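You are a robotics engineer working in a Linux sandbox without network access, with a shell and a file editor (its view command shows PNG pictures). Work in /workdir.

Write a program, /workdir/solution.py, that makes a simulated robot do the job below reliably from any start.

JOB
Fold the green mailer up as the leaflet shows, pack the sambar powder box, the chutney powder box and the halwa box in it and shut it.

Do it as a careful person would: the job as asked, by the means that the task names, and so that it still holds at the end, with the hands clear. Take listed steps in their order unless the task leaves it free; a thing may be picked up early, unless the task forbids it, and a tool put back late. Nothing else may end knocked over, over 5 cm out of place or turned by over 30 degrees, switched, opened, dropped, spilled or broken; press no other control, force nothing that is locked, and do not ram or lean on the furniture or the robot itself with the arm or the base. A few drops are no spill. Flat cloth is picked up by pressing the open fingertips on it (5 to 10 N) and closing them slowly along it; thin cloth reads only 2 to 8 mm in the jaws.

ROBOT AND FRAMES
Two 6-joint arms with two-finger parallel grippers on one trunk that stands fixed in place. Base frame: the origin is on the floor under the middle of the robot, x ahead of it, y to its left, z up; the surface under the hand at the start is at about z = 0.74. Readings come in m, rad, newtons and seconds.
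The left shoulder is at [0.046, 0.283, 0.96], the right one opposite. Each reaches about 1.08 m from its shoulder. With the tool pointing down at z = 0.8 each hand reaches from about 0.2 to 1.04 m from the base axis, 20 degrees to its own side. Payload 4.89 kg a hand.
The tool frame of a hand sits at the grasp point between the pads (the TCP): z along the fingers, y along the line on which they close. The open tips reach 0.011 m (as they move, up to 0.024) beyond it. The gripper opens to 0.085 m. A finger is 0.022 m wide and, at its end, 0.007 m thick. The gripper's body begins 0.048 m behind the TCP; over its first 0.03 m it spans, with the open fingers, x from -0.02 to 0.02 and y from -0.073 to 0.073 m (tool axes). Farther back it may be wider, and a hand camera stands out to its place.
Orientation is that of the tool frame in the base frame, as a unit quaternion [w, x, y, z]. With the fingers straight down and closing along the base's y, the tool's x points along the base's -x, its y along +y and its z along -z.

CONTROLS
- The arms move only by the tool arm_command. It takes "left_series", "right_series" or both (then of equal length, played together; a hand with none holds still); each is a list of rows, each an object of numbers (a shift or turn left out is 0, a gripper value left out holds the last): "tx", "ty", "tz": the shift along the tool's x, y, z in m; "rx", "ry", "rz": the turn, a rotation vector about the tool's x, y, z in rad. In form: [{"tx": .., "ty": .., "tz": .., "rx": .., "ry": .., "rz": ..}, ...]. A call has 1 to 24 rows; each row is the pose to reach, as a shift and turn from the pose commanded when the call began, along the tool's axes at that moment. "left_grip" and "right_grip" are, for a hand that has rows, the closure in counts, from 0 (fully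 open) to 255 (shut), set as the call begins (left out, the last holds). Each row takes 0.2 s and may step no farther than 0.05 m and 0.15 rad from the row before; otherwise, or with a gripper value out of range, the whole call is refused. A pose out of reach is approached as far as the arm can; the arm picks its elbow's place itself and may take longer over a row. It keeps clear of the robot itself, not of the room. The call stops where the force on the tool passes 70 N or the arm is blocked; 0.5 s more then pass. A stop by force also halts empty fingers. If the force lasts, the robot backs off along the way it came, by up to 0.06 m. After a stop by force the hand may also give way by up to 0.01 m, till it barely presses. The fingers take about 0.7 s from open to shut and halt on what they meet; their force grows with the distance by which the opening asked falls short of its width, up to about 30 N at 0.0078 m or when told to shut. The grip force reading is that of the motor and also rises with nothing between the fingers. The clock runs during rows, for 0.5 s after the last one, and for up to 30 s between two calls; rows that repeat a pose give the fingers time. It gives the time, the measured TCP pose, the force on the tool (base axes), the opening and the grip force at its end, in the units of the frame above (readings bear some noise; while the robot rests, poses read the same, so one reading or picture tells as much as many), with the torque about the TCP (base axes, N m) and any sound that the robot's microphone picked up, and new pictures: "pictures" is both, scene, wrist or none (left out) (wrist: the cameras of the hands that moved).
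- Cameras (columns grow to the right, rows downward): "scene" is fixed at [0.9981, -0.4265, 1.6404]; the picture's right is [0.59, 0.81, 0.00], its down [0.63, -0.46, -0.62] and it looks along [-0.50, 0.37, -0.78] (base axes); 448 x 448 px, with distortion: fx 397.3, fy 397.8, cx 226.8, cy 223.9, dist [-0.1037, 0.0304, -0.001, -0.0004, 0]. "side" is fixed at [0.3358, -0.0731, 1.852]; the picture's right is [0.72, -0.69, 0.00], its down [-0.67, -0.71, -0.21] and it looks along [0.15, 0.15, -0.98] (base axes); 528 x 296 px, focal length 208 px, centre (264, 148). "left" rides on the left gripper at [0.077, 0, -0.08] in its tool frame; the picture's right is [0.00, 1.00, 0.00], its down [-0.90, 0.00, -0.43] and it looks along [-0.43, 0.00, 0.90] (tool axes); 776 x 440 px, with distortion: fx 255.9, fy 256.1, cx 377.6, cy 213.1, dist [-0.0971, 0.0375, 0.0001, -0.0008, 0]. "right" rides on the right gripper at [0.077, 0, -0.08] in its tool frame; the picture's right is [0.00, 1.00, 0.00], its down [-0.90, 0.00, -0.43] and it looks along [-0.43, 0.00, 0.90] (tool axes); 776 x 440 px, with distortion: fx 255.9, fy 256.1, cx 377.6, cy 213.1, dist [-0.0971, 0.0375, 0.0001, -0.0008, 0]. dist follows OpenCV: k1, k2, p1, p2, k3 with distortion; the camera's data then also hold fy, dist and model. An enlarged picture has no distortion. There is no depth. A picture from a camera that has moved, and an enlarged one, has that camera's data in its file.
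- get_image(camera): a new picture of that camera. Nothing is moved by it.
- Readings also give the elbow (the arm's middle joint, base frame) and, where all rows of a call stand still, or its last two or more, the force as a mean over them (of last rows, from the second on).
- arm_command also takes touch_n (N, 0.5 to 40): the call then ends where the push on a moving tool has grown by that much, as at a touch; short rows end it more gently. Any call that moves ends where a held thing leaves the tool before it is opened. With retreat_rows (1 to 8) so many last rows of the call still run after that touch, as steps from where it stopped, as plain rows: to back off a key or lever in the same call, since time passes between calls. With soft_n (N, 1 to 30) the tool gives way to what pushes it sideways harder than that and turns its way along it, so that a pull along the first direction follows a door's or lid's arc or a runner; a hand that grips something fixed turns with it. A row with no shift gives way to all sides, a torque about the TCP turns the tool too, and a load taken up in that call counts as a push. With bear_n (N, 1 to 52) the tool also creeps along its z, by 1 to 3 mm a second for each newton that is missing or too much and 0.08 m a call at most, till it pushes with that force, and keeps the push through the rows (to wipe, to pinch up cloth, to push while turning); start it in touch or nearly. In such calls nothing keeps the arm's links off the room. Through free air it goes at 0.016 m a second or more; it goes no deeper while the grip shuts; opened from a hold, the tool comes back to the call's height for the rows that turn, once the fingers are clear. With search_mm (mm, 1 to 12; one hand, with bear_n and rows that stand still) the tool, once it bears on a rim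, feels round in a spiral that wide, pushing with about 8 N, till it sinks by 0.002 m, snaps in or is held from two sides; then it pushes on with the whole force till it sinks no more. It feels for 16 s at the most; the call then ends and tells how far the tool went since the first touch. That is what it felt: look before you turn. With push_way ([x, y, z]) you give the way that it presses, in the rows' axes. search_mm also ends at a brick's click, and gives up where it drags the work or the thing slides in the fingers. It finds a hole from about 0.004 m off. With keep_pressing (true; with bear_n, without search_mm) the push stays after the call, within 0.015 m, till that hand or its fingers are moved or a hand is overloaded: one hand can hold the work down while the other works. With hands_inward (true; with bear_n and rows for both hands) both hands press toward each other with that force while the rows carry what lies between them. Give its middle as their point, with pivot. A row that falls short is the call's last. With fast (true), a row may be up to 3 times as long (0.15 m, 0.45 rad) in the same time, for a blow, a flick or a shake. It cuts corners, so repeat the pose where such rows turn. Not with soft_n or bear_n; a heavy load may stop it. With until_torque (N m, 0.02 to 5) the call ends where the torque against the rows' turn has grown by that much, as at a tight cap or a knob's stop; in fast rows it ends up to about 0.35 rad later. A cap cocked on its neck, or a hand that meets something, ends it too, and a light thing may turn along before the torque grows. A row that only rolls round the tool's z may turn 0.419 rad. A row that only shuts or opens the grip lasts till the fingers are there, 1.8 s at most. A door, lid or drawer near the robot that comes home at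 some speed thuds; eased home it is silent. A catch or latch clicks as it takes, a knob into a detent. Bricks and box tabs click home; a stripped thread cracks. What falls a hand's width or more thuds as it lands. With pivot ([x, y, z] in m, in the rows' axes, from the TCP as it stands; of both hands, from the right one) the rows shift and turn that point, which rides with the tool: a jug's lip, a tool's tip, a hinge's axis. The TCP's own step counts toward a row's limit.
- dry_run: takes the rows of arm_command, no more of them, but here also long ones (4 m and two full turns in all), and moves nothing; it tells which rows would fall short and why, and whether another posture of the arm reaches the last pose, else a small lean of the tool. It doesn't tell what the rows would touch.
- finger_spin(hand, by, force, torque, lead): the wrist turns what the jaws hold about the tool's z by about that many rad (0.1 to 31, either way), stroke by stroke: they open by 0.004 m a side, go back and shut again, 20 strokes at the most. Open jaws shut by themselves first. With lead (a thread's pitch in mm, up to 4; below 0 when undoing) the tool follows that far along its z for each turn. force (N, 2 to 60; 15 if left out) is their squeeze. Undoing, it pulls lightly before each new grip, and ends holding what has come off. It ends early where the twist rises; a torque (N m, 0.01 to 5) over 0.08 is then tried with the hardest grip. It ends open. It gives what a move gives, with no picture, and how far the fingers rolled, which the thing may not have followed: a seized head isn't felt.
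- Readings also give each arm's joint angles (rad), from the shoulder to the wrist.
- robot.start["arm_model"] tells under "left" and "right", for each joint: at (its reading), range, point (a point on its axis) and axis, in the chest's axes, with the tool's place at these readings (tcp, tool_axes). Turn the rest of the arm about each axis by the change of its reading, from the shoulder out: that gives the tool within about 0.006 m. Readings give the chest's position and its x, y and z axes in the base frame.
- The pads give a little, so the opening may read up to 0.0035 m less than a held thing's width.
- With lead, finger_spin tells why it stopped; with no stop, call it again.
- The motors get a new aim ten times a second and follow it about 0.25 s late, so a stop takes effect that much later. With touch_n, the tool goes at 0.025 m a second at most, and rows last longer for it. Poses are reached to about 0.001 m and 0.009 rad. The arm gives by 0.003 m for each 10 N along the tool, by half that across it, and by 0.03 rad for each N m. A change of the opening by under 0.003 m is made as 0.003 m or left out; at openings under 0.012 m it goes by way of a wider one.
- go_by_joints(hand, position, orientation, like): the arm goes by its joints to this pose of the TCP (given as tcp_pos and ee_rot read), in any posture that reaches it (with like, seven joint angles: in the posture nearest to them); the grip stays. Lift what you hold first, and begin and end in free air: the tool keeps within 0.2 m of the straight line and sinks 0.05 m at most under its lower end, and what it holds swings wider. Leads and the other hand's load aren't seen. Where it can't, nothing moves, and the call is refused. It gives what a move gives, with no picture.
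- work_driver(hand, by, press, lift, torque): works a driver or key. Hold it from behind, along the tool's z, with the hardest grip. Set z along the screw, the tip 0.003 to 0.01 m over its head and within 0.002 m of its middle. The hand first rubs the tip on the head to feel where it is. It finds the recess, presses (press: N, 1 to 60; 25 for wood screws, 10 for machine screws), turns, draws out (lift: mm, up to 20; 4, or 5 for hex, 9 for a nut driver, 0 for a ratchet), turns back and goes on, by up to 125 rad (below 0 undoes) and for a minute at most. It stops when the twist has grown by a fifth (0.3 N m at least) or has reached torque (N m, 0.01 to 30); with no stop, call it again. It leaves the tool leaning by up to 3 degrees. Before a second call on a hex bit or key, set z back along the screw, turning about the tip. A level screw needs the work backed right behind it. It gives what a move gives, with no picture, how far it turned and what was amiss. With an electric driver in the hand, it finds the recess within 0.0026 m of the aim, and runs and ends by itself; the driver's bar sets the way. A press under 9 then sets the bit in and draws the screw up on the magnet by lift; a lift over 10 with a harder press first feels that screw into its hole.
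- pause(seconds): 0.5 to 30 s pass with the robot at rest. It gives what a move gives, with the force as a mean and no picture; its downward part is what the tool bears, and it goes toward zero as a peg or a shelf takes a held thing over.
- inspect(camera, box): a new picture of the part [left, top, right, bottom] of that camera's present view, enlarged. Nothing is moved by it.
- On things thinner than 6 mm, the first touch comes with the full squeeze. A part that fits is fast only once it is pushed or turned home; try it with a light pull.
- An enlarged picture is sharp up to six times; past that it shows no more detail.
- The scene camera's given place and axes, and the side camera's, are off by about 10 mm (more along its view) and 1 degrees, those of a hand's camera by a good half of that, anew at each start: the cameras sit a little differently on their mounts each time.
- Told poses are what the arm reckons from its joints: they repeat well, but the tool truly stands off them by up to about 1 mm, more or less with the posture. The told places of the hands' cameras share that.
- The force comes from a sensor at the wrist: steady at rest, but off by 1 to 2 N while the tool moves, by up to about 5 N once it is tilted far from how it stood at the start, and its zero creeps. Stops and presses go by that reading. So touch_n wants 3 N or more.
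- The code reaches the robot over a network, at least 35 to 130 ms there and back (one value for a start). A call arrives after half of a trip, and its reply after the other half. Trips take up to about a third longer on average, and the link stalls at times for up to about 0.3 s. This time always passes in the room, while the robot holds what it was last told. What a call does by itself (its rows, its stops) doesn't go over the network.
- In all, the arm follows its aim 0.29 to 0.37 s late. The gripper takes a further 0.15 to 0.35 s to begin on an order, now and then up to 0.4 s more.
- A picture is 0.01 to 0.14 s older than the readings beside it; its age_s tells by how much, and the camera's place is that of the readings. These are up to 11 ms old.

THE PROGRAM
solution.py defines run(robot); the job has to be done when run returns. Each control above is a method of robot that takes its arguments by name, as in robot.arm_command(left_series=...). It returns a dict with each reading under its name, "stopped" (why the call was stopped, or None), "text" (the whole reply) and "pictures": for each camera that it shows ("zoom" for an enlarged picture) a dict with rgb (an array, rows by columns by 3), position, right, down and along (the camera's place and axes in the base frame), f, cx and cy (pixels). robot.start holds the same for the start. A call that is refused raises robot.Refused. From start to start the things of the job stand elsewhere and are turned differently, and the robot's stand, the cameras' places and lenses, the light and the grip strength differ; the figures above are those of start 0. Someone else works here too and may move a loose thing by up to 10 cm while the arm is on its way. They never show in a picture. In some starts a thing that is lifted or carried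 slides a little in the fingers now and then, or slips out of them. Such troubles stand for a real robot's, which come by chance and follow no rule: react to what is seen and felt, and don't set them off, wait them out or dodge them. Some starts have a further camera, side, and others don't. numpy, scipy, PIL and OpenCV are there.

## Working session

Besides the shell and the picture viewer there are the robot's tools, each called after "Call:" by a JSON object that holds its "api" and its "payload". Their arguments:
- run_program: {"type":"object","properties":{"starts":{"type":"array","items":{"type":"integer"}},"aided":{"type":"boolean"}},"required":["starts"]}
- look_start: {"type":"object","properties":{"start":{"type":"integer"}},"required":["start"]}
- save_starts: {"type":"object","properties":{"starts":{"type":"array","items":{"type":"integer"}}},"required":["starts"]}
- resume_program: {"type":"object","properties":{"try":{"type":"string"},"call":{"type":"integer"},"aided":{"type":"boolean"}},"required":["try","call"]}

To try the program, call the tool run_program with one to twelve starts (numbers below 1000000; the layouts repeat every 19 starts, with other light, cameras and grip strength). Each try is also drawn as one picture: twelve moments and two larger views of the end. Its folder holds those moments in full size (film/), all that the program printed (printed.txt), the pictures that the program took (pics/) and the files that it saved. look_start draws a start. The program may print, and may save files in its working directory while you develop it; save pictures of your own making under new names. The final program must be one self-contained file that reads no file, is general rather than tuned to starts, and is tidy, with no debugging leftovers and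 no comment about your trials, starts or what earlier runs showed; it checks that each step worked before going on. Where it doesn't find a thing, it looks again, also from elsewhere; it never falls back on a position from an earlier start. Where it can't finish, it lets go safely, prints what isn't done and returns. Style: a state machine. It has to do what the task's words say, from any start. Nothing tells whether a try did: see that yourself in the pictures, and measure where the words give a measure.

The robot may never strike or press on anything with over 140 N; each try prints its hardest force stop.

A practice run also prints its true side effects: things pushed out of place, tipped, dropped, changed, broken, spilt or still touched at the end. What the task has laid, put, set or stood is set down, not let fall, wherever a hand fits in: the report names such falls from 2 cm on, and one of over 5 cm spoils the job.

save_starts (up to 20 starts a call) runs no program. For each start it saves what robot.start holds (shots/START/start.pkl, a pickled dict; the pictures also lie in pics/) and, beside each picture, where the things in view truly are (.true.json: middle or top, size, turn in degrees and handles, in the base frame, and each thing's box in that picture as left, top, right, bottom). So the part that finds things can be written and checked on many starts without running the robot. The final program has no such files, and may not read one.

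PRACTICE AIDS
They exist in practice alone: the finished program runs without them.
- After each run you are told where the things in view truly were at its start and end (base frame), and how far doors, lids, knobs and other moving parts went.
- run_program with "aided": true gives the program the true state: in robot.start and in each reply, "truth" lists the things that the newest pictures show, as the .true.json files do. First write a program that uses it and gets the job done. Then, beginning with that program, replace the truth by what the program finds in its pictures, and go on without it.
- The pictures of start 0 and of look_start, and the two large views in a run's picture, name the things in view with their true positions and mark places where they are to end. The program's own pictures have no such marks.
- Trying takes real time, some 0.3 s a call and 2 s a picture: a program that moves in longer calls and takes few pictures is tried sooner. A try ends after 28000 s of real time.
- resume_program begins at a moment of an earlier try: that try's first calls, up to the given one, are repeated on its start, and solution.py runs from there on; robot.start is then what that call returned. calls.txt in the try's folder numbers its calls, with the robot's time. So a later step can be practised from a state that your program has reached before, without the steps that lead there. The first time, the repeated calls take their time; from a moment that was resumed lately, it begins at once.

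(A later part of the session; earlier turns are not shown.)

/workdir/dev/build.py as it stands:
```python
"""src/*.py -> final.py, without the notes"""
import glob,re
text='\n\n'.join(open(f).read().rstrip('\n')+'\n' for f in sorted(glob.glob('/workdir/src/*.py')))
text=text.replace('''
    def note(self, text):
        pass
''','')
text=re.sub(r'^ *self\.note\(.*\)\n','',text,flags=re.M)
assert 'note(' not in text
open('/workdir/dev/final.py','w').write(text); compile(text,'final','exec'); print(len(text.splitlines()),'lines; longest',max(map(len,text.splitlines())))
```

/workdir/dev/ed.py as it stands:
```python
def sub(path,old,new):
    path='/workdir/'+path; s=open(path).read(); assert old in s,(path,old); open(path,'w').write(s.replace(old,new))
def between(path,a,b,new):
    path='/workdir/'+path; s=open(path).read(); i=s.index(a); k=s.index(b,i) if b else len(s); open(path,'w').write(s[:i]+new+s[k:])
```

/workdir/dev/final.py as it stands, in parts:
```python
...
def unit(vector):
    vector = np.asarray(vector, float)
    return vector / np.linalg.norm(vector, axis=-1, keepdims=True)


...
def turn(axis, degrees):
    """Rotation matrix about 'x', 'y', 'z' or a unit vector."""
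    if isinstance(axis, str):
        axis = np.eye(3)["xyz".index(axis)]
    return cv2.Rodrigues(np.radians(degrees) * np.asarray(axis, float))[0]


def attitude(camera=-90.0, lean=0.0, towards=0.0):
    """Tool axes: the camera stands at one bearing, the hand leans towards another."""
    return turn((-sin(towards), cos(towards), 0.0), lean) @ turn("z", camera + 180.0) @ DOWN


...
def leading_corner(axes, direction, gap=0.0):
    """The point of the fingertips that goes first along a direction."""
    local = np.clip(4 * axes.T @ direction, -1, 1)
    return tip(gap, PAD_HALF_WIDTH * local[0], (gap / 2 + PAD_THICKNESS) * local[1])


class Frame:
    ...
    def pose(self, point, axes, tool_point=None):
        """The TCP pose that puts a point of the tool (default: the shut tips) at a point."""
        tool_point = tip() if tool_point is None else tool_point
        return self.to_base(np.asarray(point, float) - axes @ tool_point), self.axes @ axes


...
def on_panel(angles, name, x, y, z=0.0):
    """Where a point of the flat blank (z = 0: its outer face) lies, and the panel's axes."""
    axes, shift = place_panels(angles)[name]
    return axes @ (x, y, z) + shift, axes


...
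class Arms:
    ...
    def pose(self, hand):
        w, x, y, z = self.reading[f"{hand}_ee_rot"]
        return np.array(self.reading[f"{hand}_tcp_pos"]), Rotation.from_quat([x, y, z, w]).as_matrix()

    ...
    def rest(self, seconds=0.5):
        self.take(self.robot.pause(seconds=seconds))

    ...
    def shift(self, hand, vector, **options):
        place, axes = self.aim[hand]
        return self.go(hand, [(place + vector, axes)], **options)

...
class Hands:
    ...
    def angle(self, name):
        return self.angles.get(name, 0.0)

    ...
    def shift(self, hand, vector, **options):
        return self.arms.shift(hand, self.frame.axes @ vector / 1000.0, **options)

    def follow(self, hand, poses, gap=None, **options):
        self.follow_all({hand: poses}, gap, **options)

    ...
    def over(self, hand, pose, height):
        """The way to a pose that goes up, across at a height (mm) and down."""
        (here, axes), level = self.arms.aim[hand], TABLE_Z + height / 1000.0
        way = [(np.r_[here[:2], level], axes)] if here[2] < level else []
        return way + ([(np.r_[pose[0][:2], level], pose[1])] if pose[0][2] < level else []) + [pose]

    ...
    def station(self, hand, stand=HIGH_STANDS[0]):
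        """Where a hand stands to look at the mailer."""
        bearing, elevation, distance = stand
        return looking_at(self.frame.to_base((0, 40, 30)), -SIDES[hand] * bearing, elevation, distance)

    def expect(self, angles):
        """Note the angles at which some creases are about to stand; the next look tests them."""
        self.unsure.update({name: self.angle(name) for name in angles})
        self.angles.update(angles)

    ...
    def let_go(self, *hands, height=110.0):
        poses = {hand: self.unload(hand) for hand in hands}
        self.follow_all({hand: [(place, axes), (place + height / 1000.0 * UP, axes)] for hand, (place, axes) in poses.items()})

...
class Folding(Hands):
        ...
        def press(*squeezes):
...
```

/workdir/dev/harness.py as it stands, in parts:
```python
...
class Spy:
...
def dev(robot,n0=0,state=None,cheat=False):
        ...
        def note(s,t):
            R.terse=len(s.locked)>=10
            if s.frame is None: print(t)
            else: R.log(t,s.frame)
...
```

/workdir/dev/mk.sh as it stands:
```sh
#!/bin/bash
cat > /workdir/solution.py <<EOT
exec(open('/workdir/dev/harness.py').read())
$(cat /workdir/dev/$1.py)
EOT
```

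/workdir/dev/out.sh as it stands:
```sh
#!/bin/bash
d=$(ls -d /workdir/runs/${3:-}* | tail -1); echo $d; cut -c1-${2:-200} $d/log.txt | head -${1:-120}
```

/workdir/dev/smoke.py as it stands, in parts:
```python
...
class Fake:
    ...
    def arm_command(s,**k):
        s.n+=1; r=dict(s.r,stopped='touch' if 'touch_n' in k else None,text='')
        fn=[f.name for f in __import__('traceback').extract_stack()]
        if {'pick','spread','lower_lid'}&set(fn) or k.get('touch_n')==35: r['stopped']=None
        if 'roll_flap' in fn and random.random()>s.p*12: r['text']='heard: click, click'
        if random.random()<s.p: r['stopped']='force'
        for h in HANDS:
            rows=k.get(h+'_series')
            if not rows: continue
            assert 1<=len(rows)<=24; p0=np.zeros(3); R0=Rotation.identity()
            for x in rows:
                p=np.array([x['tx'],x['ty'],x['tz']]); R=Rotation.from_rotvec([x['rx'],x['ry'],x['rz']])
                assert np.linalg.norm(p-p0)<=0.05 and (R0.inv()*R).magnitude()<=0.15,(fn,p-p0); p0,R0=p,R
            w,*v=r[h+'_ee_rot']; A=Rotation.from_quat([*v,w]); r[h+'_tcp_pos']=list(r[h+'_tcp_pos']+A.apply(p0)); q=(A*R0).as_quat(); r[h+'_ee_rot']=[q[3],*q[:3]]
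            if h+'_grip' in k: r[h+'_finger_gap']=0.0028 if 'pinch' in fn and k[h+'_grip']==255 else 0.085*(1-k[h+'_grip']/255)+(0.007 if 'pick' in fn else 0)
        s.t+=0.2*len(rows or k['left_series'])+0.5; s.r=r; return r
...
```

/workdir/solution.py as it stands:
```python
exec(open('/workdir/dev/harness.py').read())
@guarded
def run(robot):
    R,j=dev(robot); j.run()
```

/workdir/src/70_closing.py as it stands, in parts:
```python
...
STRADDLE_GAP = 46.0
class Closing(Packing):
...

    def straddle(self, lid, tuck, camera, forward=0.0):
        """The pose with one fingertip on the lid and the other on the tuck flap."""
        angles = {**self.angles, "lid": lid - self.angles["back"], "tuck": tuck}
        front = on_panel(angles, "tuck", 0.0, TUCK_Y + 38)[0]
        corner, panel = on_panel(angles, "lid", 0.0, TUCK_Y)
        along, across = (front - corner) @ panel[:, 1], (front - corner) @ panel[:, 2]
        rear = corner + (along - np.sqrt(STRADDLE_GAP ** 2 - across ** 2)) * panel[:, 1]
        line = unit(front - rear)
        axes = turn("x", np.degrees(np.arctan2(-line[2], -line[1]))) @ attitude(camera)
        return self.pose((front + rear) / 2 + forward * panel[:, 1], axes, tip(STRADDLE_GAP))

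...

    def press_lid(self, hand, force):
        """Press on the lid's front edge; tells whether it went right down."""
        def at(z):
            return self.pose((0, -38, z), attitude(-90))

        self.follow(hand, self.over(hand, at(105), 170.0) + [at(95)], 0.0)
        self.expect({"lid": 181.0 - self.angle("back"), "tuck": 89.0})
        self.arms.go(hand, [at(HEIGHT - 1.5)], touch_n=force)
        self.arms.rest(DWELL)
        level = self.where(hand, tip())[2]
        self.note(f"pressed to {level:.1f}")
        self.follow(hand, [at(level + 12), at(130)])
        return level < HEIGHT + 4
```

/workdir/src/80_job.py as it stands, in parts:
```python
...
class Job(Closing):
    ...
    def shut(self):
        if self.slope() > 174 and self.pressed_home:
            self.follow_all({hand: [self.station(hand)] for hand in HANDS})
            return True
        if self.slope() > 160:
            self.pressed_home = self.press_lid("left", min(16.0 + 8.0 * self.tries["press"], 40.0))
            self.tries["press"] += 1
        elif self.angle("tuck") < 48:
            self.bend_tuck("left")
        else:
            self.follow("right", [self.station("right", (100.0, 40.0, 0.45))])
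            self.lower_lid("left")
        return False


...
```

View /workdir/runs/059_start103/film.png

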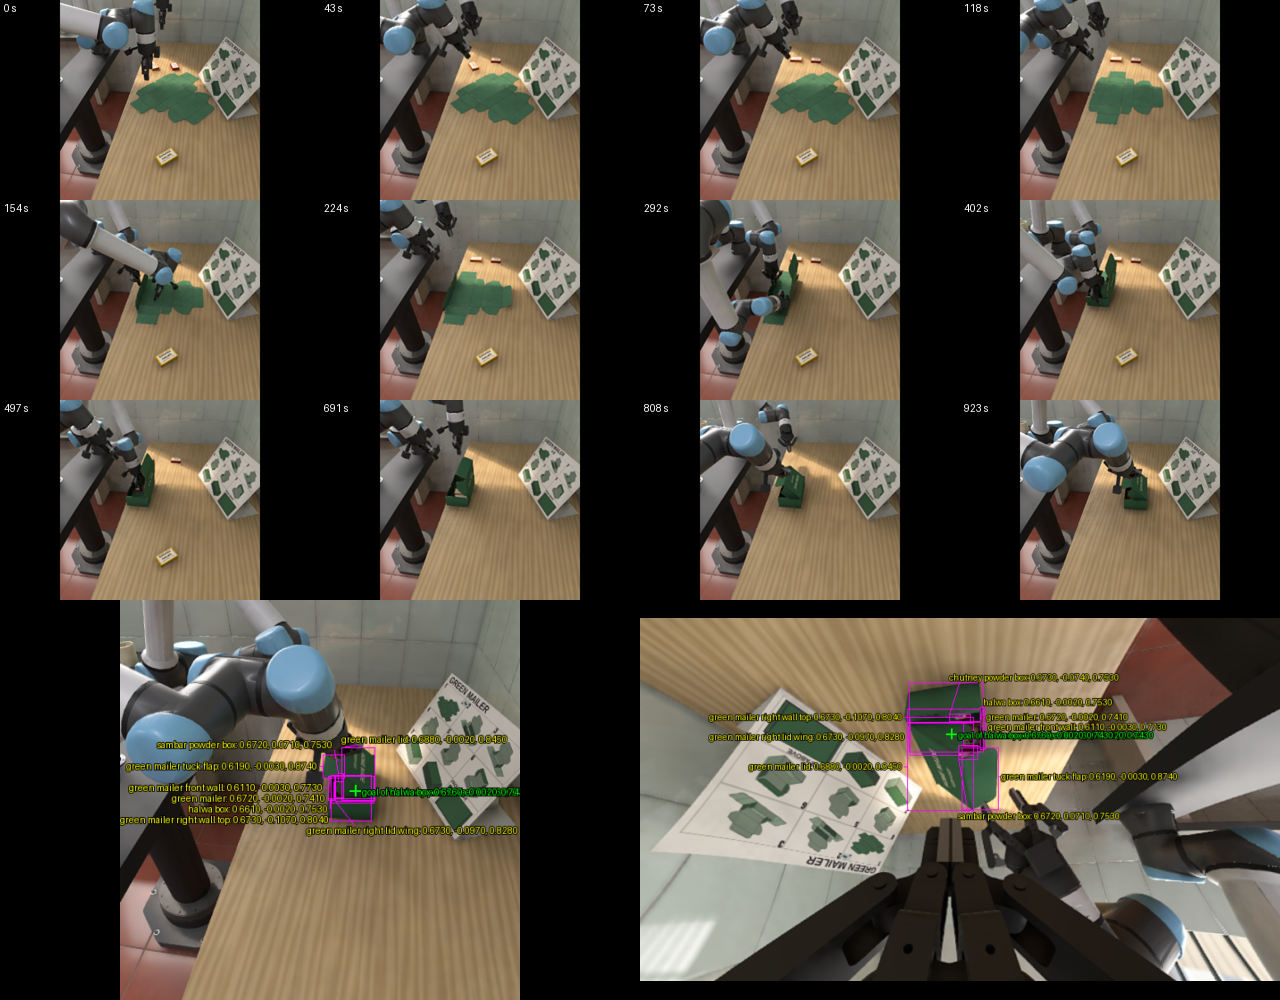

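```bash
cd /workdir && for d in runs/059* runs/053* runs/052*; do echo "$d: $(grep -E 'held in|lowered' $d/log.txt | head -2 | sed -E 's/R\[[^]]*\] //; s/\[[0-9]+\] //' | tr '\n' ' ' | cut -c1-230)"; grep -A1 lowered $d/log.txt | sed -n 2p | cut -c1-120; done; sed -n 370,385p runs/059_start103/calls.txt
```

```text
runs/059_start100: held in | L[ 1.3 -0.2  2.4] | d[-0.3  1.8] 0.1 t0 | back=91 front=90 LW=96 lid=55 RW=94 tuck=110 lowered | L[0.2 0.  6.1] | d[ 0.7 -7.5] 0.3 t0 | front=91 LW=96 lid=77 RW=94 tuck=101 
[384] look2  q0.69 0.461 -0.000 -91 err[-0.   2.7] 0.1 tuck=93? lid=79? RW=95 LW=97
runs/059_start101: held in | L[ 0.  -1.4  4. ] | d[0.5 2.2] 0.0 t0 | back=91 front=90 LW=95 lid=56 RW=94 tuck=109 lowered | L[ 1.4 -1.9  8.4] | d[  0.5 -11.2] 0.5 t0 | front=91 LW=95 lid=76 RW=93 tuck=102 
[421] look2  q0.67 0.463 0.001 -91 err[0.5 1.3] -0.0 tuck=98? lid=76? RW=94 LW=97(95)
runs/059_start103: held in | L[-4.1 -2.4  4.7] | d[-0.3  2.1] 0.2 t0 | back=91 front=90 LW=95 lid=54 RW=96 tuck=112 lowered | L[-2.3 -4.8  8.1] | d[ -0.2 -10.2] 0.3 t0 | front=91 LW=95 lid=76 RW=96 tuck=104 
[383] look2  q0.52 0.457 0.001 -91 err[0.9 0.6] -0.0 tuck=66? lid=43? RW=96 LW=95
runs/059_start107: held in | L[0.3 0.  3.9] | d[0.1 2.1] 0.1 t0 | back=91 front=90 LW=95 lid=56 RW=95 tuck=110 lowered | L[0.7 0.1 5.7] | d[ 0.7 -9.2] 0.3 t0 | front=91 LW=95 lid=78 RW=95 tuck=100 
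[366] look2  q0.68 0.458 0.003 -91 err[0.2 1.6] 0.3 tuck=103? lid=74? RW=96(95) LW=95
runs/059_start96: held in | L[-0.8 -1.   2.7] | d[0.1 1.9] 0.2 t0 | back=91 front=90 LW=96 lid=55 RW=94 tuck=111 lowered | L[ 0.6 -3.9  6.9] | d[ -0.3 -10.9] 0.5 t0 | front=90 LW=95 lid=77 RW=94 tuck=103 
[389] look2  q0.72 0.457 -0.000 -90 err[0.1 1.4] -0.3 tuck=98? lid=75? RW=94 LW=97(95)
runs/053_start19: held in | L[-0.8 -1.3  3.3] | d[-0.6  0.8] 0.2 t0 | back=91 front=90 LW=96 lid=55 RW=94 tuck=112 lowered | L[ 1.4 -1.5 10. ] | d[ -0.7 -10.9] 0.4 t0 | front=90 LW=96 lid=77 RW=94 tuck=104 
[406] look2  q0.71 0.461 -0.000 -92 err[-0.7  0.3] -0.2 tuck=103? lid=75? RW=95 LW=98
runs/053_start20: held in | L[ 2.6 -0.6  2.7] | d[0.1 3.1] 0.2 t0 | back=91 front=90 LW=94 lid=56 RW=96 tuck=108 lowered | L[ 2.  -1.2  8.9] | d[-0.2 -9.8] 0.8 t0 | front=91 LW=94 lid=76 RW=96 tuck=102 
[405] look2  q0.70 0.454 -0.000 -91 err[0.3 2. ] 0.1 tuck=103? lid=75? RW=98(96) LW=96(94)
runs/053_start22: held in | L[-0.5 -0.8  4. ] | d[0.7 1.7] 0.1 t0 | back=91 front=90 LW=95 lid=55 RW=95 tuck=108 lowered | L[-0.3 -1.4  9.1] | d[ 1.  -9.3] -0.1 t0 | front=91 LW=95 lid=77 RW=95 tuck=101 
[428] look2  q0.73 0.458 0.001 -90 err[-0.1  2. ] 0.0 tuck=93? lid=79? RW=97(95) LW=95
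runs/053_start24: held in | L[-0.5 -0.   3.3] | d[1.  4.6] 0.3 t0 | back=91 front=90 LW=96 lid=56 RW=95 tuck=106 lowered | L[ 0.9 -0.1  4.7] | d[ 0.4 -9.4] 0.0 t0 | front=91 LW=96 lid=78 RW=94 tuck=100 
[414] look2  q0.66 0.456 0.002 -90 err[1.8 3.4] 0.2 tuck=98? lid=80? RW=95 LW=96
runs/053_start25: held in | L[-0.3 -1.5  3.3] | d[-0.2  2. ] -0.1 t0 | back=91 front=90 LW=96 lid=56 RW=96 tuck=110 lowered | L[ 1.8 -1.8  8.2] | d[-0.2 -7.9] -0.1 t0 | front=91 LW=96 lid=77 RW=96 tuck=100 
[409] look2  q0.73 0.463 -0.000 -90 err[-1.   1.4] -0.0 tuck=93? lid=80? RW=97(96) LW=96
runs/053_start37: held in | L[ 2.8 -0.5  4.1] | d[0.4 2.7] 0.3 t0 | back=91 front=90 LW=97 lid=55 RW=95 tuck=108 lowered | L[ 1.1 -0.3  3.4] | d[ 0.9 -7.4] -0.2 t0 | front=90 LW=96 lid=78 RW=95 tuck=100 
[428] look2  q0.70 0.460 -0.002 -91 err[-0.1  2.2] -0.3 tuck=98? lid=80? RW=96(94) LW=98(96)
runs/052_start28: held in | L[-1.4 -2.2  4.1] | d[0.3 2. ] 0.2 t0 | back=91 front=90 LW=95 lid=55 RW=96 tuck=109 lowered | L[ 0.9 -3.7  9.6] | d[ -0.1 -10.4] 0.8 t0 | front=90 LW=95 lid=77 RW=96 tuck=100 
[463] look2  q0.70 0.455 -0.001 -92 err[0.  1.9] 0.0 tuck=93? lid=66? RW=97 LW=96
runs/052_start29: held in | L[ 1.4 -0.8  2.7] | d[2.  3.2] 0.1 t0 | back=91 front=90 LW=95 lid=56 RW=97 tuck=107 lowered | L[-2.3 -2.2  5.9] | d[ 1.6 -9.9] 0.4 t0 | front=91 LW=95 lid=78 RW=97 tuck=100 
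[446] look2  q0.68 0.454 0.000 -91 err[1.  3.8] 0.8 tuck=93? lid=80? RW=98 LW=96
runs/052_start30: held in | L[ 3.7 -0.5  3.6] | d[0. 3.] 0.2 t0 | back=91 front=90 LW=97 lid=56 RW=95 tuck=108 lowered | L[3.7 0.5 9. ] | d[ -0.5 -10. ] -0.0 t0 | front=90 LW=97 lid=77 RW=95 tuck=100 
[449] look2  q0.61 0.454 0.002 -89 err[-0.4  1.6] 0.4 tuck=103? lid=66? RW=96(95) LW=97
runs/052_start33: held in | L[ 0.4 -1.9  2.4] | d[0.7 2.9] 0.0 t0 | back=91 front=90 LW=97 lid=56 RW=96 tuck=108 lowered | L[-3.2 -5.3  6. ] | d[  0.8 -10.1] -0.1 t0 | front=90 LW=97 lid=76 RW=96 tuck=101 
[425] look2  q0.71 0.452 0.001 -91 err[-0.6  1.8] 0.5 tuck=98? lid=75? RW=97(96) LW=97
runs/052_start34: 
runs/052_start35: held in | L[ 0.3 -1.2  4.6] | d[-0.2  2.8] -0.3 t0 | back=91 front=90 LW=96 lid=55 RW=95 tuck=109 lowered | L[-1.2 -2.7 12. ] | d[  0.1 -10.2] -0.2 t0 | front=91 LW=96 lid=76 RW=95 tuck=103 
[444] look2  q0.74 0.457 -0.001 -90 err[-1.1  3.4] -0.1 tuck=98? lid=75? RW=97(95) LW=98(96)
runs/052_start36: held in | L[-0.3 -1.   2.9] | d[-0.4  1.8] 0.4 t0 | back=91 front=90 LW=96 lid=55 RW=95 tuck=110 lowered | L[ 2.2 -1.4  6.2] | d[-0.3 -6.3] 0.2 t0 | front=91 LW=95 lid=78 RW=94 tuck=101 
[430] look2  q0.73 0.462 -0.001 -91 err[0.3 1.7] 0.3 tuck=93? lid=79? RW=96(94) LW=97(95)
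370 694.8 s pause
371 694.9 s get_image
372 695.1 s get_image
373 697.8 s arm_command
374 701.6 s arm_command
375 706.4 s arm_command
376 710.9 s arm_command
377 712.3 s arm_command
378 713.4 s arm_command
379 714.5 s arm_command
380 717.8 s arm_command
381 718.9 s pause
382 719.0 s get_image
383 719.2 s get_image
384 727.4 s arm_command
385 731.2 s arm_command
```

```bash
cd /workdir && python - <<'EOF'
exec(open('/workdir/dev/ed.py').read())
between('src/70_closing.py','    def straddle(','    def press_lid(','''    def straddle(self, lid, tuck, camera):
        """The pose with one fingertip on the lid and the other on the tuck flap."""
        angles = {**self.angles, "lid": lid - self.angles["back"], "tuck": tuck}
        front = on_panel(angles, "tuck", 0.0, TUCK_Y + 38)[0]
        corner, panel = on_panel(angles, "lid", 0.0, TUCK_Y)
        along, across = (front - corner) @ panel[:, 1], (front - corner) @ panel[:, 2]
        rear = corner + (along - np.sqrt(STRADDLE_GAP ** 2 - across ** 2)) * panel[:, 1]
        line = unit(front - rear)
        axes = turn("x", np.degrees(np.arctan2(-line[2], -line[1]))) @ attitude(camera)
        return self.pose((front + rear) / 2, axes, tip(STRADDLE_GAP))

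    def back_up(self, hand):
        """Stand the fingertips behind the back wall, so that the tray cannot slide away."""
        axes = attitude(90, 30, 90 - 40 * SIDES[hand])
        corner = leading_corner(axes, np.array([0.0, -1.0, 0.0]))
        poses = [self.pose((0, HALF_WIDTH + y, 35), axes, corner) for y in (25, 2)]
        self.follow(hand, self.over(hand, poses[0], 220.0) + poses[1:], 0.0)

    def lower_lid(self, hand):
        """Bring the lid down with the tuck flap held in, so that the flap enters behind the front wall."""
        side = SIDES[hand]
        camera = 90 - 90 * side
        slope, tuck = self.slope(), self.angle("tuck")
        held_in = max(135.0, slope + 3)

        def through(*keys):
            return [self.straddle(lid, bend, camera) for one, two in zip(keys, keys[1:])
                    for lid, bend in np.linspace(one, two, 1 + int(np.ceil(np.abs(np.subtract(two, one)).max() / 4)))[1:]]

        def on_lid(z):
            return self.pose((0, -21, z), attitude(camera), tip(STRADDLE_GAP, 0, -side * STRADDLE_GAP / 2))

        first = self.straddle(slope, tuck - 8, camera)
        self.follow(hand, self.over(hand, (first[0] - 0.05 * first[1][:, 2], first[1]), 280.0) + [first], STRADDLE_GAP)
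        self.arms.loaded[hand] = True
        self.note("astride")
        self.expect({"lid": 180.0 - self.angle("back"), "tuck": 90.0})
        self.follow(hand, through((slope, tuck - 8), (0.6 * slope + 0.4 * held_in, 92), (held_in, 114), (148, 114)))
        self.note("held in")
        self.follow(hand, through((148, 114), (153, 114), (158, 108)), touch_n=16.0)
        self.note("entered")
        self.arms.go(hand, [on_lid(HEIGHT + 11), on_lid(HEIGHT - 1.5)], touch_n=16.0)
        self.arms.rest(DWELL)
        self.note("lowered")
        self.let_go(hand)

''')
sub('src/80_job.py','''        else:
            self.follow("right", [self.station("right", (100.0, 40.0, 0.45))])
            self.lower_lid("left")
''','''        elif self.slope() > 120:
            self.back_up("right")
            self.lower_lid("left")
            self.shift("right", np.array([15.0, 25.0, 60.0]))
        else:
            self.follow("right", [self.station("right", (100.0, 40.0, 0.45))])
            self.lower_lid("left")
''')
EOF
cat > dev/t3.py <<'EOF'
@guarded
def run(robot):
    N=int(open('/workdir/dev/n0').read())
    R,j=dev(robot,N,'059_start103')
    j.tries['shut']=5
    j.run(j.first)
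EOF
bash dev/mk.sh t3; echo 372 > dev/n0
```

```text
(no output)
```

Call:
{"api": "resume_program", "payload": {"try": "059_start103", "call": 372, "aided": true}}

```text
start 103: the program ran to its end; ended at 756 s after 20 calls; force stops 0; side effects: none; picture: runs/060_start103/film.png
truly, at the start (base frame, m): green mailer middle [0.615, 0.05, 0.741], turned -132.0 degrees; sambar powder box middle [0.493, 0.304, 0.75], turned -60.0 degrees; green mailer inside top [0.618, 0.047, 0.743], turned -132.0 degrees; chutney powder box middle [0.643, 0.317, 0.75], turned -70.0 degrees; halwa box middle [0.654, -0.411, 0.75], turned 40.0 degrees; green mailer right back ear middle [0.595, -0.109, 0.741], turned to 0.0 degrees (shut 90.0, open 0.0); green mailer right wall top middle [0.499, -0.08, 0.741], turned to 0.0 degrees (shut 90.0, open 0.0); green mailer right inner wall middle [0.476, -0.106, 0.741], turned to 0.0 degrees (shut 90.0, open 0.0); green mailer right outer wall middle [0.522, -0.054, 0.741], turned to -0.0 degrees (shut 90.0, open 0.0); green mailer right lid wing middle [0.672, -0.162, 0.741], turned to 0.0 degrees (shut 90.0, open 0.0); green mailer right front ear middle [0.46, 0.012, 0.741], turned to -0.0 degrees (shut 90.0, open 0.0); green mailer back wall middle [0.684, -0.011, 0.741], turned to -0.0 degrees (shut 90.0, open 0.0); green mailer lid middle [0.751, -0.072, 0.741], turned to -0.0 degrees (shut 90.0, open 0.0); green mailer left front ear middle [0.635, 0.209, 0.741], turned to -0.0 degrees (shut 90.0, open 0.0); green mailer front wall middle [0.547, 0.111, 0.741], turned to 0.0 degrees (shut 90.0, open 0.0); green mailer tuck flap middle [0.816, -0.129, 0.741], turned to -0.0 degrees (shut 90.0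, open 0.0)
truly, at the end (base frame, m): green mailer middle [0.465, 0.001, 0.741], turned -91.0 degrees; sambar powder box middle [0.474, 0.06, 0.753], turned -6.0 degrees; green mailer inside top [0.469, 0.001, 0.743], turned -91.0 degrees; halwa box middle [0.467, 0.001, 0.753], turned -1.0 degrees; green mailer right wall top middle [0.463, -0.104, 0.804], turned to 92.7 degrees (shut 90.0, open 0.0); green mailer left wall top middle [0.467, 0.106, 0.804], turned to 93.2 degrees (shut 90.0, open 0.0); green mailer right front ear middle [0.429, -0.103, 0.772], turned to 89.5 degrees (shut 90.0, open 0.0); green mailer right lid wing middle [0.464, -0.094, 0.779], turned to 95.6 degrees (shut 90.0, open 0.0); green mailer left lid wing middle [0.467, 0.096, 0.779], turned to 94.8 degrees (shut 90.0, open 0.0); green mailer right outer wall middle [0.463, -0.107, 0.773], turned to 89.6 degrees (shut 90.0, open 0.0); green mailer right inner wall middle [0.463, -0.1, 0.773], turned to 86.7 degrees (shut 90.0, open 0.0); green mailer left outer wall middle [0.467, 0.11, 0.773], turned to 89.6 degrees (shut 90.0, open 0.0); green mailer lid middle [0.465, 0.001, 0.802], turned to 91.1 degrees (shut 90.0, open 0.0); green mailer left inner wall middle [0.467, 0.102, 0.773], turned to 86.2 degrees (shut 90.0, open 0.0); green mailer right back ear middle [0.496, -0.105, 0.771], turned to 89.5 degrees (shut 90.0, open 0.0); green mailer left back ear middle [0.5, 0.105, 0.771], turned to 89.5 degrees (shut 90.0, open 0.0)
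truly, parts that move: green mailer right back ear turns from 90 (shut) to 0 (open) degrees: 0 at the start, -12.3 to 148.7 on the way, 89.5 at the end; green mailer right wall top turns from 90 (shut) to 0 (open) degrees: 0 at the start, -0.1 to 94.5 on the way, 92.7 at the end; green mailer right inner wall turns from 90 (shut) to 0 (open) degrees: 0 at the start, 0 to 110.3 on the way, 86.7 at the end; green mailer right outer wall turns from 90 (shut) to 0 (open) degrees: -0 at the start, -0 to 90.3 on the way, 89.6 at the end; green mailer right lid wing turns from 90 (shut) to 0 (open) degrees: 0 at the start, 0 to 162.3 on the way, 95.6 at the end; green mailer right front ear turns from 90 (shut) to 0 (open) degrees: -0 at the start, -22.6 to 149.6 on the way, 89.5 at the end; green mailer back wall turns from 90 (shut) to 0 (open) degrees: -0 at the start, -0.1 to 148.4 on the way, 91.1 at the end; green mailer lid turns from 90 (shut) to 0 (open) degrees: -0 at the start, -0 to 91.1 on the way, 91.1 at the end
```

```bash
cd /workdir && bash dev/out.sh 60 200; echo 383 > dev/n0
```

```text
/workdir/runs/060_start103
== shut at call 372, 695 s
[374] astride | L[ 1.6  3.2 -0.9] R[-0.3  0.2  1. ] | d[-0.   1.2] 0.3 t0 | back=89 LW=95 lid=3 RW=96 tuck=64
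[375] held in | L[-2.1 -2.7  3.3] R[-0.2  0.3  1. ] | d[-0.2  2.4] 0.3 t0 | back=91 front=90 LW=95 lid=54 RW=96 tuck=111
[376] entered | L[-3.7 -0.9  1.9] R[-0.6  0.1  0.9] | d[-0.4  2.2] 0.2 t0 | back=91 front=90 LW=95 lid=65 RW=96 tuck=107
[378] lowered | L[-1.8 -0.4  2.1] R[-0.3  0.2  0.7] | d[-0.4  1.3] 0.1 t0 | back=91 front=89 LW=95 lid=91 RW=96 tuck=89
[383] look2  q0.68 0.463 0.000 -91 err[-0.9  1.5] 0.3 tuck=90? lid=88? RW=97 LW=96
== shut at call 383, 722 s
[386] pressed to 62.2 | L[-0.   0.5  2. ] R[-0.7  0.2  1. ] | d[-1.   1.4] 0.3 t0 | back=91 front=89 LW=95 lid=91 RW=96 tuck=88
[391] look2  q0.66 0.463 0.000 -91 err[-0.8  1.6] 0.2 tuck=89? lid=88? RW=97(96) LW=97(95)
== shut at call 391, 747 s
The mailer is folded, packed and shut.
```

Call:
{"api": "resume_program", "payload": {"try": "059_start103", "call": 383, "aided": true}}

```text
start 103: the program ran to its end; ended at 781 s after 21 calls; force stops 0; side effects: none; picture: runs/061_start103/film.png
truly, at the start (base frame, m): green mailer middle [0.615, 0.05, 0.741], turned -132.0 degrees; sambar powder box middle [0.493, 0.304, 0.75], turned -60.0 degrees; green mailer inside top [0.618, 0.047, 0.743], turned -132.0 degrees; chutney powder box middle [0.643, 0.317, 0.75], turned -70.0 degrees; halwa box middle [0.654, -0.411, 0.75], turned 40.0 degrees; green mailer right back ear middle [0.595, -0.109, 0.741], turned to 0.0 degrees (shut 90.0, open 0.0); green mailer right wall top middle [0.499, -0.08, 0.741], turned to 0.0 degrees (shut 90.0, open 0.0); green mailer right inner wall middle [0.476, -0.106, 0.741], turned to 0.0 degrees (shut 90.0, open 0.0); green mailer right outer wall middle [0.522, -0.054, 0.741], turned to -0.0 degrees (shut 90.0, open 0.0); green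 mailer right lid wing middle [0.672, -0.162, 0.741], turned to 0.0 degrees (shut 90.0, open 0.0); green mailer right front ear middle [0.46, 0.012, 0.741], turned to -0.0 degrees (shut 90.0, open 0.0); green mailer back wall middle [0.684, -0.011, 0.741], turned to -0.0 degrees (shut 90.0, open 0.0); green mailer lid middle [0.751, -0.072, 0.741], turned to -0.0 degrees (shut 90.0, open 0.0); green mailer left front ear middle [0.635, 0.209, 0.741], turned to -0.0 degrees (shut 90.0, open 0.0); green mailer front wall middle [0.547, 0.111, 0.741], turned to 0.0 degrees (shut 90.0, open 0.0); green mailer tuck flap middle [0.816, -0.129, 0.741], turned to -0.0 degrees (shut 90.0, open 0.0)
truly, at the end (base frame, m): green mailer middle [0.457, 0.0, 0.741], turned -91.0 degrees; sambar powder box middle [0.465, 0.06, 0.753], turned -7.0 degrees; green mailer inside top [0.461, 0.0, 0.743], turned -91.0 degrees; chutney powder box middle [0.463, -0.058, 0.753], turned 4.0 degrees; halwa box middle [0.457, 0.0, 0.753], turned -1.0 degrees; green mailer left wall top middle [0.459, 0.105, 0.804], turned to 93.1 degrees (shut 90.0, open 0.0); green mailer right wall top middle [0.455, -0.105, 0.804], turned to 92.6 degrees (shut 90.0, open 0.0); green mailer left lid wing middle [0.459, 0.095, 0.779], turned to 94.7 degrees (shut 90.0, open 0.0); green mailer right lid wing middle [0.455, -0.095, 0.779], turned to 95.5 degrees (shut 90.0, open 0.0); green mailer lid middle [0.457, 0.0, 0.802], turned to 91.1 degrees (shut 90.0, open 0.0); green mailer left outer wall middle [0.459, 0.109, 0.773], turned to 89.6 degrees (shut 90.0, open 0.0); green mailer right outer wall middle [0.455, -0.108, 0.773], turned to 89.6 degrees (shut 90.0, open 0.0); green mailer left inner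 wall middle [0.459, 0.102, 0.773], turned to 86.2 degrees (shut 90.0, open 0.0); green mailer right inner wall middle [0.455, -0.101, 0.773], turned to 86.8 degrees (shut 90.0, open 0.0); green mailer front wall middle [0.396, 0.001, 0.773], turned to 89.3 degrees (shut 90.0, open 0.0); green mailer tuck flap middle [0.399, 0.001, 0.772], turned to 88.5 degrees (shut 90.0, open 0.0)
truly, parts that move: green mailer right back ear turns from 90 (shut) to 0 (open) degrees: 0 at the start, 0 to 0 on the way, 0 at the end; green mailer right wall top turns from 90 (shut) to 0 (open) degrees: 0 at the start, 0 to 92.8 on the way, 92.6 at the end; green mailer right inner wall turns from 90 (shut) to 0 (open) degrees: 0 at the start, 0 to 86.8 on the way, 86.8 at the end; green mailer right outer wall turns from 90 (shut) to 0 (open) degrees: -0 at the start, -0 to 89.6 on the way, 89.6 at the end; green mailer right lid wing turns from 90 (shut) to 0 (open) degrees: 0 at the start, 0 to 95.6 on the way, 95.5 at the end; green mailer right front ear turns from 90 (shut) to 0 (open) degrees: -0 at the start, -0 to -0 on the way, -0 at the end; green mailer back wall turns from 90 (shut) to 0 (open) degrees: -0 at the start, -0 to 91.2 on the way, 91.1 at the end; green mailer lid turns from 90 (shut) to 0 (open) degrees: -0 at the start, -0 to 91.1 on the way, 91.1 at the end
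```

```bash
cd /workdir && bash dev/out.sh 60 200
```

```text
/workdir/runs/061_start103
== shut at call 383, 719 s
[385] astride | L[-1.1  1.   0.6] R[-0.3  1.   0.8] | d[1.1 0.4] -0.1 t0 | back=90 front=89 LW=95 lid=42 RW=96 tuck=66
[386] held in | L[-1.9 -3.2  1.7] R[-0.4  3.4  1.3] | d[1.1 1. ] -0.1 t0 | back=90 front=89 LW=95 lid=58 RW=96 tuck=110
[387] entered | L[-2.5 -4.   1.3] R[-0.4  3.4  1.4] | d[1.2 1. ] 0.0 t0 | back=90 front=89 LW=95 lid=68 RW=96 tuck=105
[389] lowered | L[-2.   1.8  3.3] R[-0.   1.1  1.1] | d[1.2 0.3] 0.1 t0 | back=91 front=89 LW=95 lid=91 RW=96 tuck=89
[395] look2  q0.78 0.455 0.000 -91 err[0.1 1.9] 0.2 tuck=90 lid=88(91) RW=97 LW=96
== shut at call 395, 753 s
[398] pressed to 62.1 | L[-2.  -0.7  5.1] R[-0.9  0.5  1.3] | d[0.3 1.9] 0.1 t0 | back=91 front=89 LW=95 lid=91 RW=96 tuck=88
[403] look2  q0.70 0.455 -0.001 -91 err[-0.9  1.8] 0.2 tuck=89 lid=88(91) RW=97(96) LW=96(95)
== shut at call 403, 773 s
The mailer is folded, packed and shut.
```

```bash
cd /workdir
python dev/smoke.py; cp dev/final.py solution.py; grep -n "exec(\|open(\|pickle" solution.py
```

```text
1596 lines; longest 132
While turning the blank to face the robot: the fingertips are not on the blank
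While turning the blank to face the robot: the fingertips are not on the blank
While turning the blank to face the robot: the fingertips are not on the blank
While turning the blank to face the robot: the fingertips are not on the blank
While turning the blank to face the robot: the fingertips are not on the blank
While turning the blank to face the robot: the fingertips are not on the blank
While turning the blank to face the robot: the fingertips are not on the blank
While turning the blank to face the robot: the fingertips are not on the blank
While turning the blank to face the robot: the fingertips are not on the blank
While turning the blank to face the robot: the fingertips are not on the blank
While turning the blank to face the robot: the fingertips are not on the blank
While turning the blank to face the robot: the fingertips are not on the blank
While turning the blank to face the robot: the fingertips are not on the blank
While turning the blank to face the robot: the fingertips are not on the blank
While turning the blank to face the robot: the fingertips are not on the blank
While turning the blank to face the robot: the fingertips are not on the blank
While turning the blank to face the robot: the fingertips are not on the blank
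While turning the blank to face the robot: the fingertips are not on the blank
While turning the blank to face the robot: the fingertips are not on the blank
While turning the blank to face the robot: the fingertips are not on the blank
Not done: turning the blank to face the robot, folding the front wall, folding the back wall, folding the ears, rolling the side walls, packing the boxes, folding the lid's wings, shutting the lid
231 calls 289 s
Not done: turning the blank to face the robot, folding the f | Not done: turning the blank to face the robot, folding the f | Not done: turning the blank to face the robot, folding the f | Not done: turning the blank to face the robot, folding the f | Not done: turning the blank to face the robot, folding the f | Not done: turning the blank to face the robot, folding the f | 
```

```bash
cd /workdir && python - <<'EOF'
exec(open('/workdir/dev/ed.py').read())
sub('dev/smoke.py',"            if h+'_grip' in k:","            if 'slide_blank' in fn and r[h+'_tcp_pos'][2]<0.7688: r[h+'_tcp_pos'][2]=0.7688\n            if h+'_grip' in k:")
sub('dev/smoke.py',"k.get('touch_n')==35","k.get('touch_n')==30")
EOF
python dev/smoke.py; cp dev/final.py solution.py
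```

```text
1596 lines; longest 132
The mailer is folded, packed and shut.
423 calls 622 s
The mailer is folded, packed and shut. | The mailer is folded, packed and shut. | The mailer is folded, packed and shut. | The mailer is folded, packed and shut. | The mailer is folded, packed and shut. | The mailer is folded, packed and shut. | 
```

Call:
{"api": "run_program", "payload": {"starts": [209,210,211,212,213,214,215,216,217,218]}}

```text
start 209: the program ran to its end; ended at 793 s after 441 calls; force stops 0; side effects: none; picture: runs/062_start209/film.png
truly, at the start (base frame, m): green mailer middle [0.574, -0.16, 0.741], turned -21.0 degrees; sambar powder box middle [0.436, 0.342, 0.75], turned 17.0 degrees; green mailer inside top [0.575, -0.156, 0.743], turned -21.0 degrees; chutney powder box middle [0.565, 0.18, 0.75], turned 4.0 degrees; halwa box middle [0.445, -0.35, 0.75], turned 136.0 degrees; green mailer right front ear middle [0.665, -0.292, 0.741], turned to -0.0 degrees (shut 90.0, open 0.0); green mailer front wall middle [0.541, -0.246, 0.741], turned to 0.0 degrees (shut 90.0, open 0.0); green mailer right outer wall middle [0.705, -0.21, 0.741], turned to -0.0 degrees (shut 90.0, open 0.0); green mailer right wall top middle [0.737, -0.222, 0.741], turned to 0.0 degrees (shut 90.0, open 0.0); green mailer right inner wall middle [0.769, -0.234, 0.741], turned to 0.0 degrees (shut 90.0, open 0.0); green mailer left lid wing middle [0.526, 0.054, 0.741], turned to 0.0 degrees (shut 90.0, open 0.0); green mailer right back ear middle [0.729, -0.122, 0.741], turned to 0.0 degrees (shut 90.0, open 0.0); green mailer tuck flap middle [0.669, 0.092, 0.741], turned to -0.0 degrees (shut 90.0, open 0.0); green mailer back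 wall middle [0.606, -0.074, 0.741], turned to -0.0 degrees (shut 90.0, open 0.0); green mailer left front ear middle [0.418, -0.198, 0.741], turned to -0.0 degrees (shut 90.0, open 0.0); green mailer lid middle [0.638, 0.011, 0.741], turned to -0.0 degrees (shut 90.0, open 0.0)
truly, at the end (base frame, m): green mailer middle [0.475, 0.001, 0.741], turned -91.0 degrees; sambar powder box middle [0.48, 0.059, 0.753], turned -4.0 degrees; green mailer inside top [0.479, 0.001, 0.743], turned -91.0 degrees; chutney powder box middle [0.48, -0.058, 0.753], turned 4.0 degrees; halwa box middle [0.48, -0.001, 0.753], turned 179.0 degrees; green mailer right wall top middle [0.473, -0.104, 0.804], turned to 93.0 degrees (shut 90.0, open 0.0); green mailer left wall top middle [0.477, 0.106, 0.804], turned to 93.2 degrees (shut 90.0, open 0.0); green mailer right front ear middle [0.439, -0.104, 0.772], turned to 89.5 degrees (shut 90.0, open 0.0); green mailer right lid wing middle [0.473, -0.095, 0.779], turned to 93.8 degrees (shut 90.0, open 0.0); green mailer left front ear middle [0.443, 0.107, 0.772], turned to 89.5 degrees (shut 90.0, open 0.0); green mailer left lid wing middle [0.477, 0.095, 0.779], turned to 96.0 degrees (shut 90.0, open 0.0); green mailer right outer wall middle [0.473, -0.108, 0.773], turned to 89.6 degrees (shut 90.0, open 0.0); green mailer right inner wall middle [0.473, -0.1, 0.773], turned to 86.4 degrees (shut 90.0, open 0.0); green mailer lid middle [0.475, 0.001, 0.802], turned to 91.1 degrees (shut 90.0, open 0.0); green mailer left outer wall middle [0.477, 0.109, 0.773], turned to 89.6 degrees (shut 90.0, open 0.0); green mailer left inner wall middle [0.477, 0.102, 0.773], turned to 86.2 degrees (shut 90.0, open 0.0)
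truly, parts that move: green mailer right front ear turns from 90 (shut) to 0 (open) degrees: -0 at the start, -25.5 to 153.1 on the way, 89.5 at the end; green mailer front wall turns from 90 (shut) to 0 (open) degrees: 0 at the start, 0 to 145.6 on the way, 89.2 at the end; green mailer right outer wall turns from 90 (shut) to 0 (open) degrees: -0 at the start, -0 to 90.3 on the way, 89.6 at the end; green mailer right wall top turns from 90 (shut) to 0 (open) degrees: 0 at the start, -0.2 to 94.7 on the way, 93 at the end; green mailer right inner wall turns from 90 (shut) to 0 (open) degrees: 0 at the start, 0 to 111 on the way, 86.4 at the end; green mailer left lid wing turns from 90 (shut) to 0 (open) degrees: 0 at the start, -0.1 to 163.6 on the way, 96 at the end; green mailer right back ear turns from 90 (shut) to 0 (open) degrees: 0 at the start, -12.7 to 146.4 on the way, 89.5 at the end; green mailer tuck flap turns from 90 (shut) to 0 (open) degrees: -0 at the start, -0 to 111.6 on the way, 88.5 at the end
While setting the boxes aside: the chutney box is no longer held
The mailer is folded, packed and shut.

start 210: the program ran to its end; ended at 789 s after 439 calls; force stops 0; side effects: none; picture: runs/062_start210/film.png
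truly, at the start (base frame, m): green mailer middle [0.42, -0.126, 0.741], turned -93.0 degrees; sambar powder box middle [0.406, 0.243, 0.75], turned -102.0 degrees; green mailer inside top [0.424, -0.126, 0.743], turned -93.0 degrees; chutney powder box middle [0.568, 0.171, 0.75], turned -31.0 degrees; halwa box middle [0.538, -0.467, 0.75], turned -25.0 degrees; green mailer right back ear middle [0.504, -0.262, 0.741], turned to 0.0 degrees (shut 90.0, open 0.0); green mailer right lid wing middle [0.597, -0.256, 0.741], turned to 0.0 degrees (shut 90.0, open 0.0); green mailer right wall top middle [0.411, -0.3, 0.741], turned to 0.0 degrees (shut 90.0, open 0.0); green mailer right outer wall middle [0.413, -0.265, 0.741], turned to 0.0 degrees (shut 90.0, open 0.0); green mailer right inner wall middle [0.409, -0.334, 0.741], turned to 0.0 degrees (shut 90.0, open 0.0); green mailer back wall middle [0.512, -0.13, 0.741], turned to -0.0 degrees (shut 90.0, open 0.0); green mailer lid middle [0.602, -0.135, 0.741], turned to -0.0 degrees (shut 90.0, open 0.0); green mailer right front ear middle [0.323, -0.252, 0.741], turned to -0.0 degrees (shut 90.0, open 0.0); green mailer left lid wing middle [0.61, -0.015, 0.741], turned to 0.0 degrees (shut 90.0, open 0.0); green mailer tuck flap middle [0.689, -0.14, 0.741], turned to -0.0 degrees (shut 90.0, open 0.0); green mailer left back ear middle [0.518, 0.001, 0.741], turned to 0.0 degrees (shut 90.0, open 0.0)
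truly, at the end (base frame, m): green mailer middle [0.469, -0.001, 0.741], turned -90.0 degrees; sambar powder box middle [0.472, 0.06, 0.753], turned -3.0 degrees; green mailer inside top [0.473, -0.001, 0.743], turned -90.0 degrees; chutney powder box middle [0.475, -0.058, 0.753], turned 6.0 degrees; halwa box middle [0.472, 0.0, 0.753], turned 0.0 degrees; green mailer right wall top middle [0.469, -0.106, 0.804], turned to 93.0 degrees (shut 90.0, open 0.0); green mailer left wall top middle [0.469, 0.105, 0.804], turned to 93.3 degrees (shut 90.0, open 0.0); green mailer right front ear middle [0.435, -0.106, 0.772], turned to 89.5 degrees (shut 90.0, open 0.0); green mailer right lid wing middle [0.47, -0.096, 0.779], turned to 93.0 degrees (shut 90.0, open 0.0); green mailer left front ear middle [0.435, 0.104, 0.772], turned to 89.5 degrees (shut 90.0, open 0.0); green mailer left lid wing middle [0.469, 0.094, 0.779], turned to 96.4 degrees (shut 90.0, open 0.0); green mailer right outer wall middle [0.469, -0.109, 0.773], turned to 89.6 degrees (shut 90.0, open 0.0); green mailer right inner wall middle [0.469, -0.102, 0.773], turned to 86.3 degrees (shut 90.0, open 0.0); green mailer left outer wall middle [0.469, 0.108, 0.773], turned to 89.6 degrees (shut 90.0, open 0.0); green mailer lid middle [0.469, -0.001, 0.802], turned to 91.1 degrees (shut 90.0, open 0.0); green mailer left inner wall middle [0.469, 0.101, 0.773], turned to 86.1 degrees (shut 90.0, open 0.0)
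truly, parts that move: green mailer right back ear turns from 90 (shut) to 0 (open) degrees: 0 at the start, -11.6 to 148.1 on the way, 89.5 at the end; green mailer right lid wing turns from 90 (shut) to 0 (open) degrees: 0 at the start, 0 to 159.7 on the way, 93 at the end; green mailer right wall top turns from 90 (shut) to 0 (open) degrees: 0 at the start, -0.2 to 97.1 on the way, 93 at the end; green mailer right outer wall turns from 90 (shut) to 0 (open) degrees: 0 at the start, 0 to 90.4 on the way, 89.6 at the end; green mailer right inner wall turns from 90 (shut) to 0 (open) degrees: 0 at the start, 0 to 109.8 on the way, 86.3 at the end; green mailer back wall turns from 90 (shut) to 0 (open) degrees: -0 at the start, -0.1 to 148.2 on the way, 91.1 at the end; green mailer lid turns from 90 (shut) to 0 (open) degrees: -0 at the start, -0 to 91.1 on the way, 91.1 at the end; green mailer right front ear turns from 90 (shut) to 0 (open) degrees: -0 at the start, -26.1 to 155.2 on the way, 89.5 at the end
While setting the boxes aside: the sambar box is no longer held
The mailer is folded, packed and shut.

start 211: the program ran to its end; ended at 765 s after 424 calls; force stops 0; side effects: none; picture: runs/062_start211/film.png
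truly, at the start (base frame, m): green mailer middle [0.497, -0.027, 0.741], turned -2.0 degrees; sambar powder box middle [0.336, 0.333, 0.75], turned -56.0 degrees; green mailer inside top [0.497, -0.023, 0.743], turned -2.0 degrees; chutney powder box middle [0.631, 0.344, 0.75], turned -142.0 degrees; halwa box middle [0.428, -0.35, 0.75], turned 19.0 degrees; green mailer tuck flap middle [0.507, 0.243, 0.741], turned to -0.0 degrees (shut 90.0, open 0.0); green mailer lid middle [0.504, 0.156, 0.741], turned to -0.0 degrees (shut 90.0, open 0.0); green mailer front wall middle [0.494, -0.118, 0.741], turned to 0.0 degrees (shut 90.0, open 0.0); green mailer right front ear middle [0.626, -0.122, 0.741], turned to -0.0 degrees (shut 90.0, open 0.0); green mailer right lid wing middle [0.624, 0.152, 0.741], turned to 0.0 degrees (shut 90.0, open 0.0); green mailer left lid wing middle [0.383, 0.161, 0.741], turned to 0.0 degrees (shut 90.0, open 0.0); green mailer right outer wall middle [0.637, -0.031, 0.741], turned to -0.0 degrees (shut 90.0, open 0.0); green mailer left front ear middle [0.362, -0.113, 0.741], turned to -0.0 degrees (shut 90.0, open 0.0); green mailer right wall top middle [0.672, -0.033, 0.741], turned to 0.0 degrees (shut 90.0, open 0.0); green mailer back wall middle [0.5, 0.066, 0.741], turned to -0.0 degrees (shut 90.0, open 0.0); green mailer right inner wall middle [0.706, -0.034, 0.741], turned to 0.0 degrees (shut 90.0, open 0.0)
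truly, at the end (base frame, m): green mailer middle [0.471, -0.001, 0.741], turned -91.0 degrees; sambar powder box middle [0.475, 0.057, 0.753], turned -4.0 degrees; green mailer inside top [0.475, -0.001, 0.743], turned -91.0 degrees; chutney powder box middle [0.472, -0.059, 0.753], turned -179.0 degrees; halwa box middle [0.477, -0.002, 0.753], turned -2.0 degrees; green mailer right wall top middle [0.468, -0.106, 0.804], turned to 93.0 degrees (shut 90.0, open 0.0); green mailer left wall top middle [0.473, 0.104, 0.804], turned to 93.1 degrees (shut 90.0, open 0.0); green mailer right front ear middle [0.435, -0.105, 0.772], turned to 89.5 degrees (shut 90.0, open 0.0); green mailer right lid wing middle [0.469, -0.096, 0.779], turned to 95.2 degrees (shut 90.0, open 0.0); green mailer left front ear middle [0.439, 0.105, 0.772], turned to 89.5 degrees (shut 90.0, open 0.0); green mailer left lid wing middle [0.473, 0.094, 0.779], turned to 94.5 degrees (shut 90.0, open 0.0); green mailer right outer wall middle [0.468, -0.11, 0.773], turned to 89.6 degrees (shut 90.0, open 0.0); green mailer right inner wall middle [0.469, -0.103, 0.773], turned to 86.4 degrees (shut 90.0, open 0.0); green mailer lid middle [0.471, -0.001, 0.802], turned to 91.0 degrees (shut 90.0, open 0.0); green mailer left outer wall middle [0.473, 0.107, 0.773], turned to 89.6 degrees (shut 90.0, open 0.0); green mailer left inner wall middle [0.473, 0.1, 0.773], turned to 86.2 degrees (shut 90.0, open 0.0)
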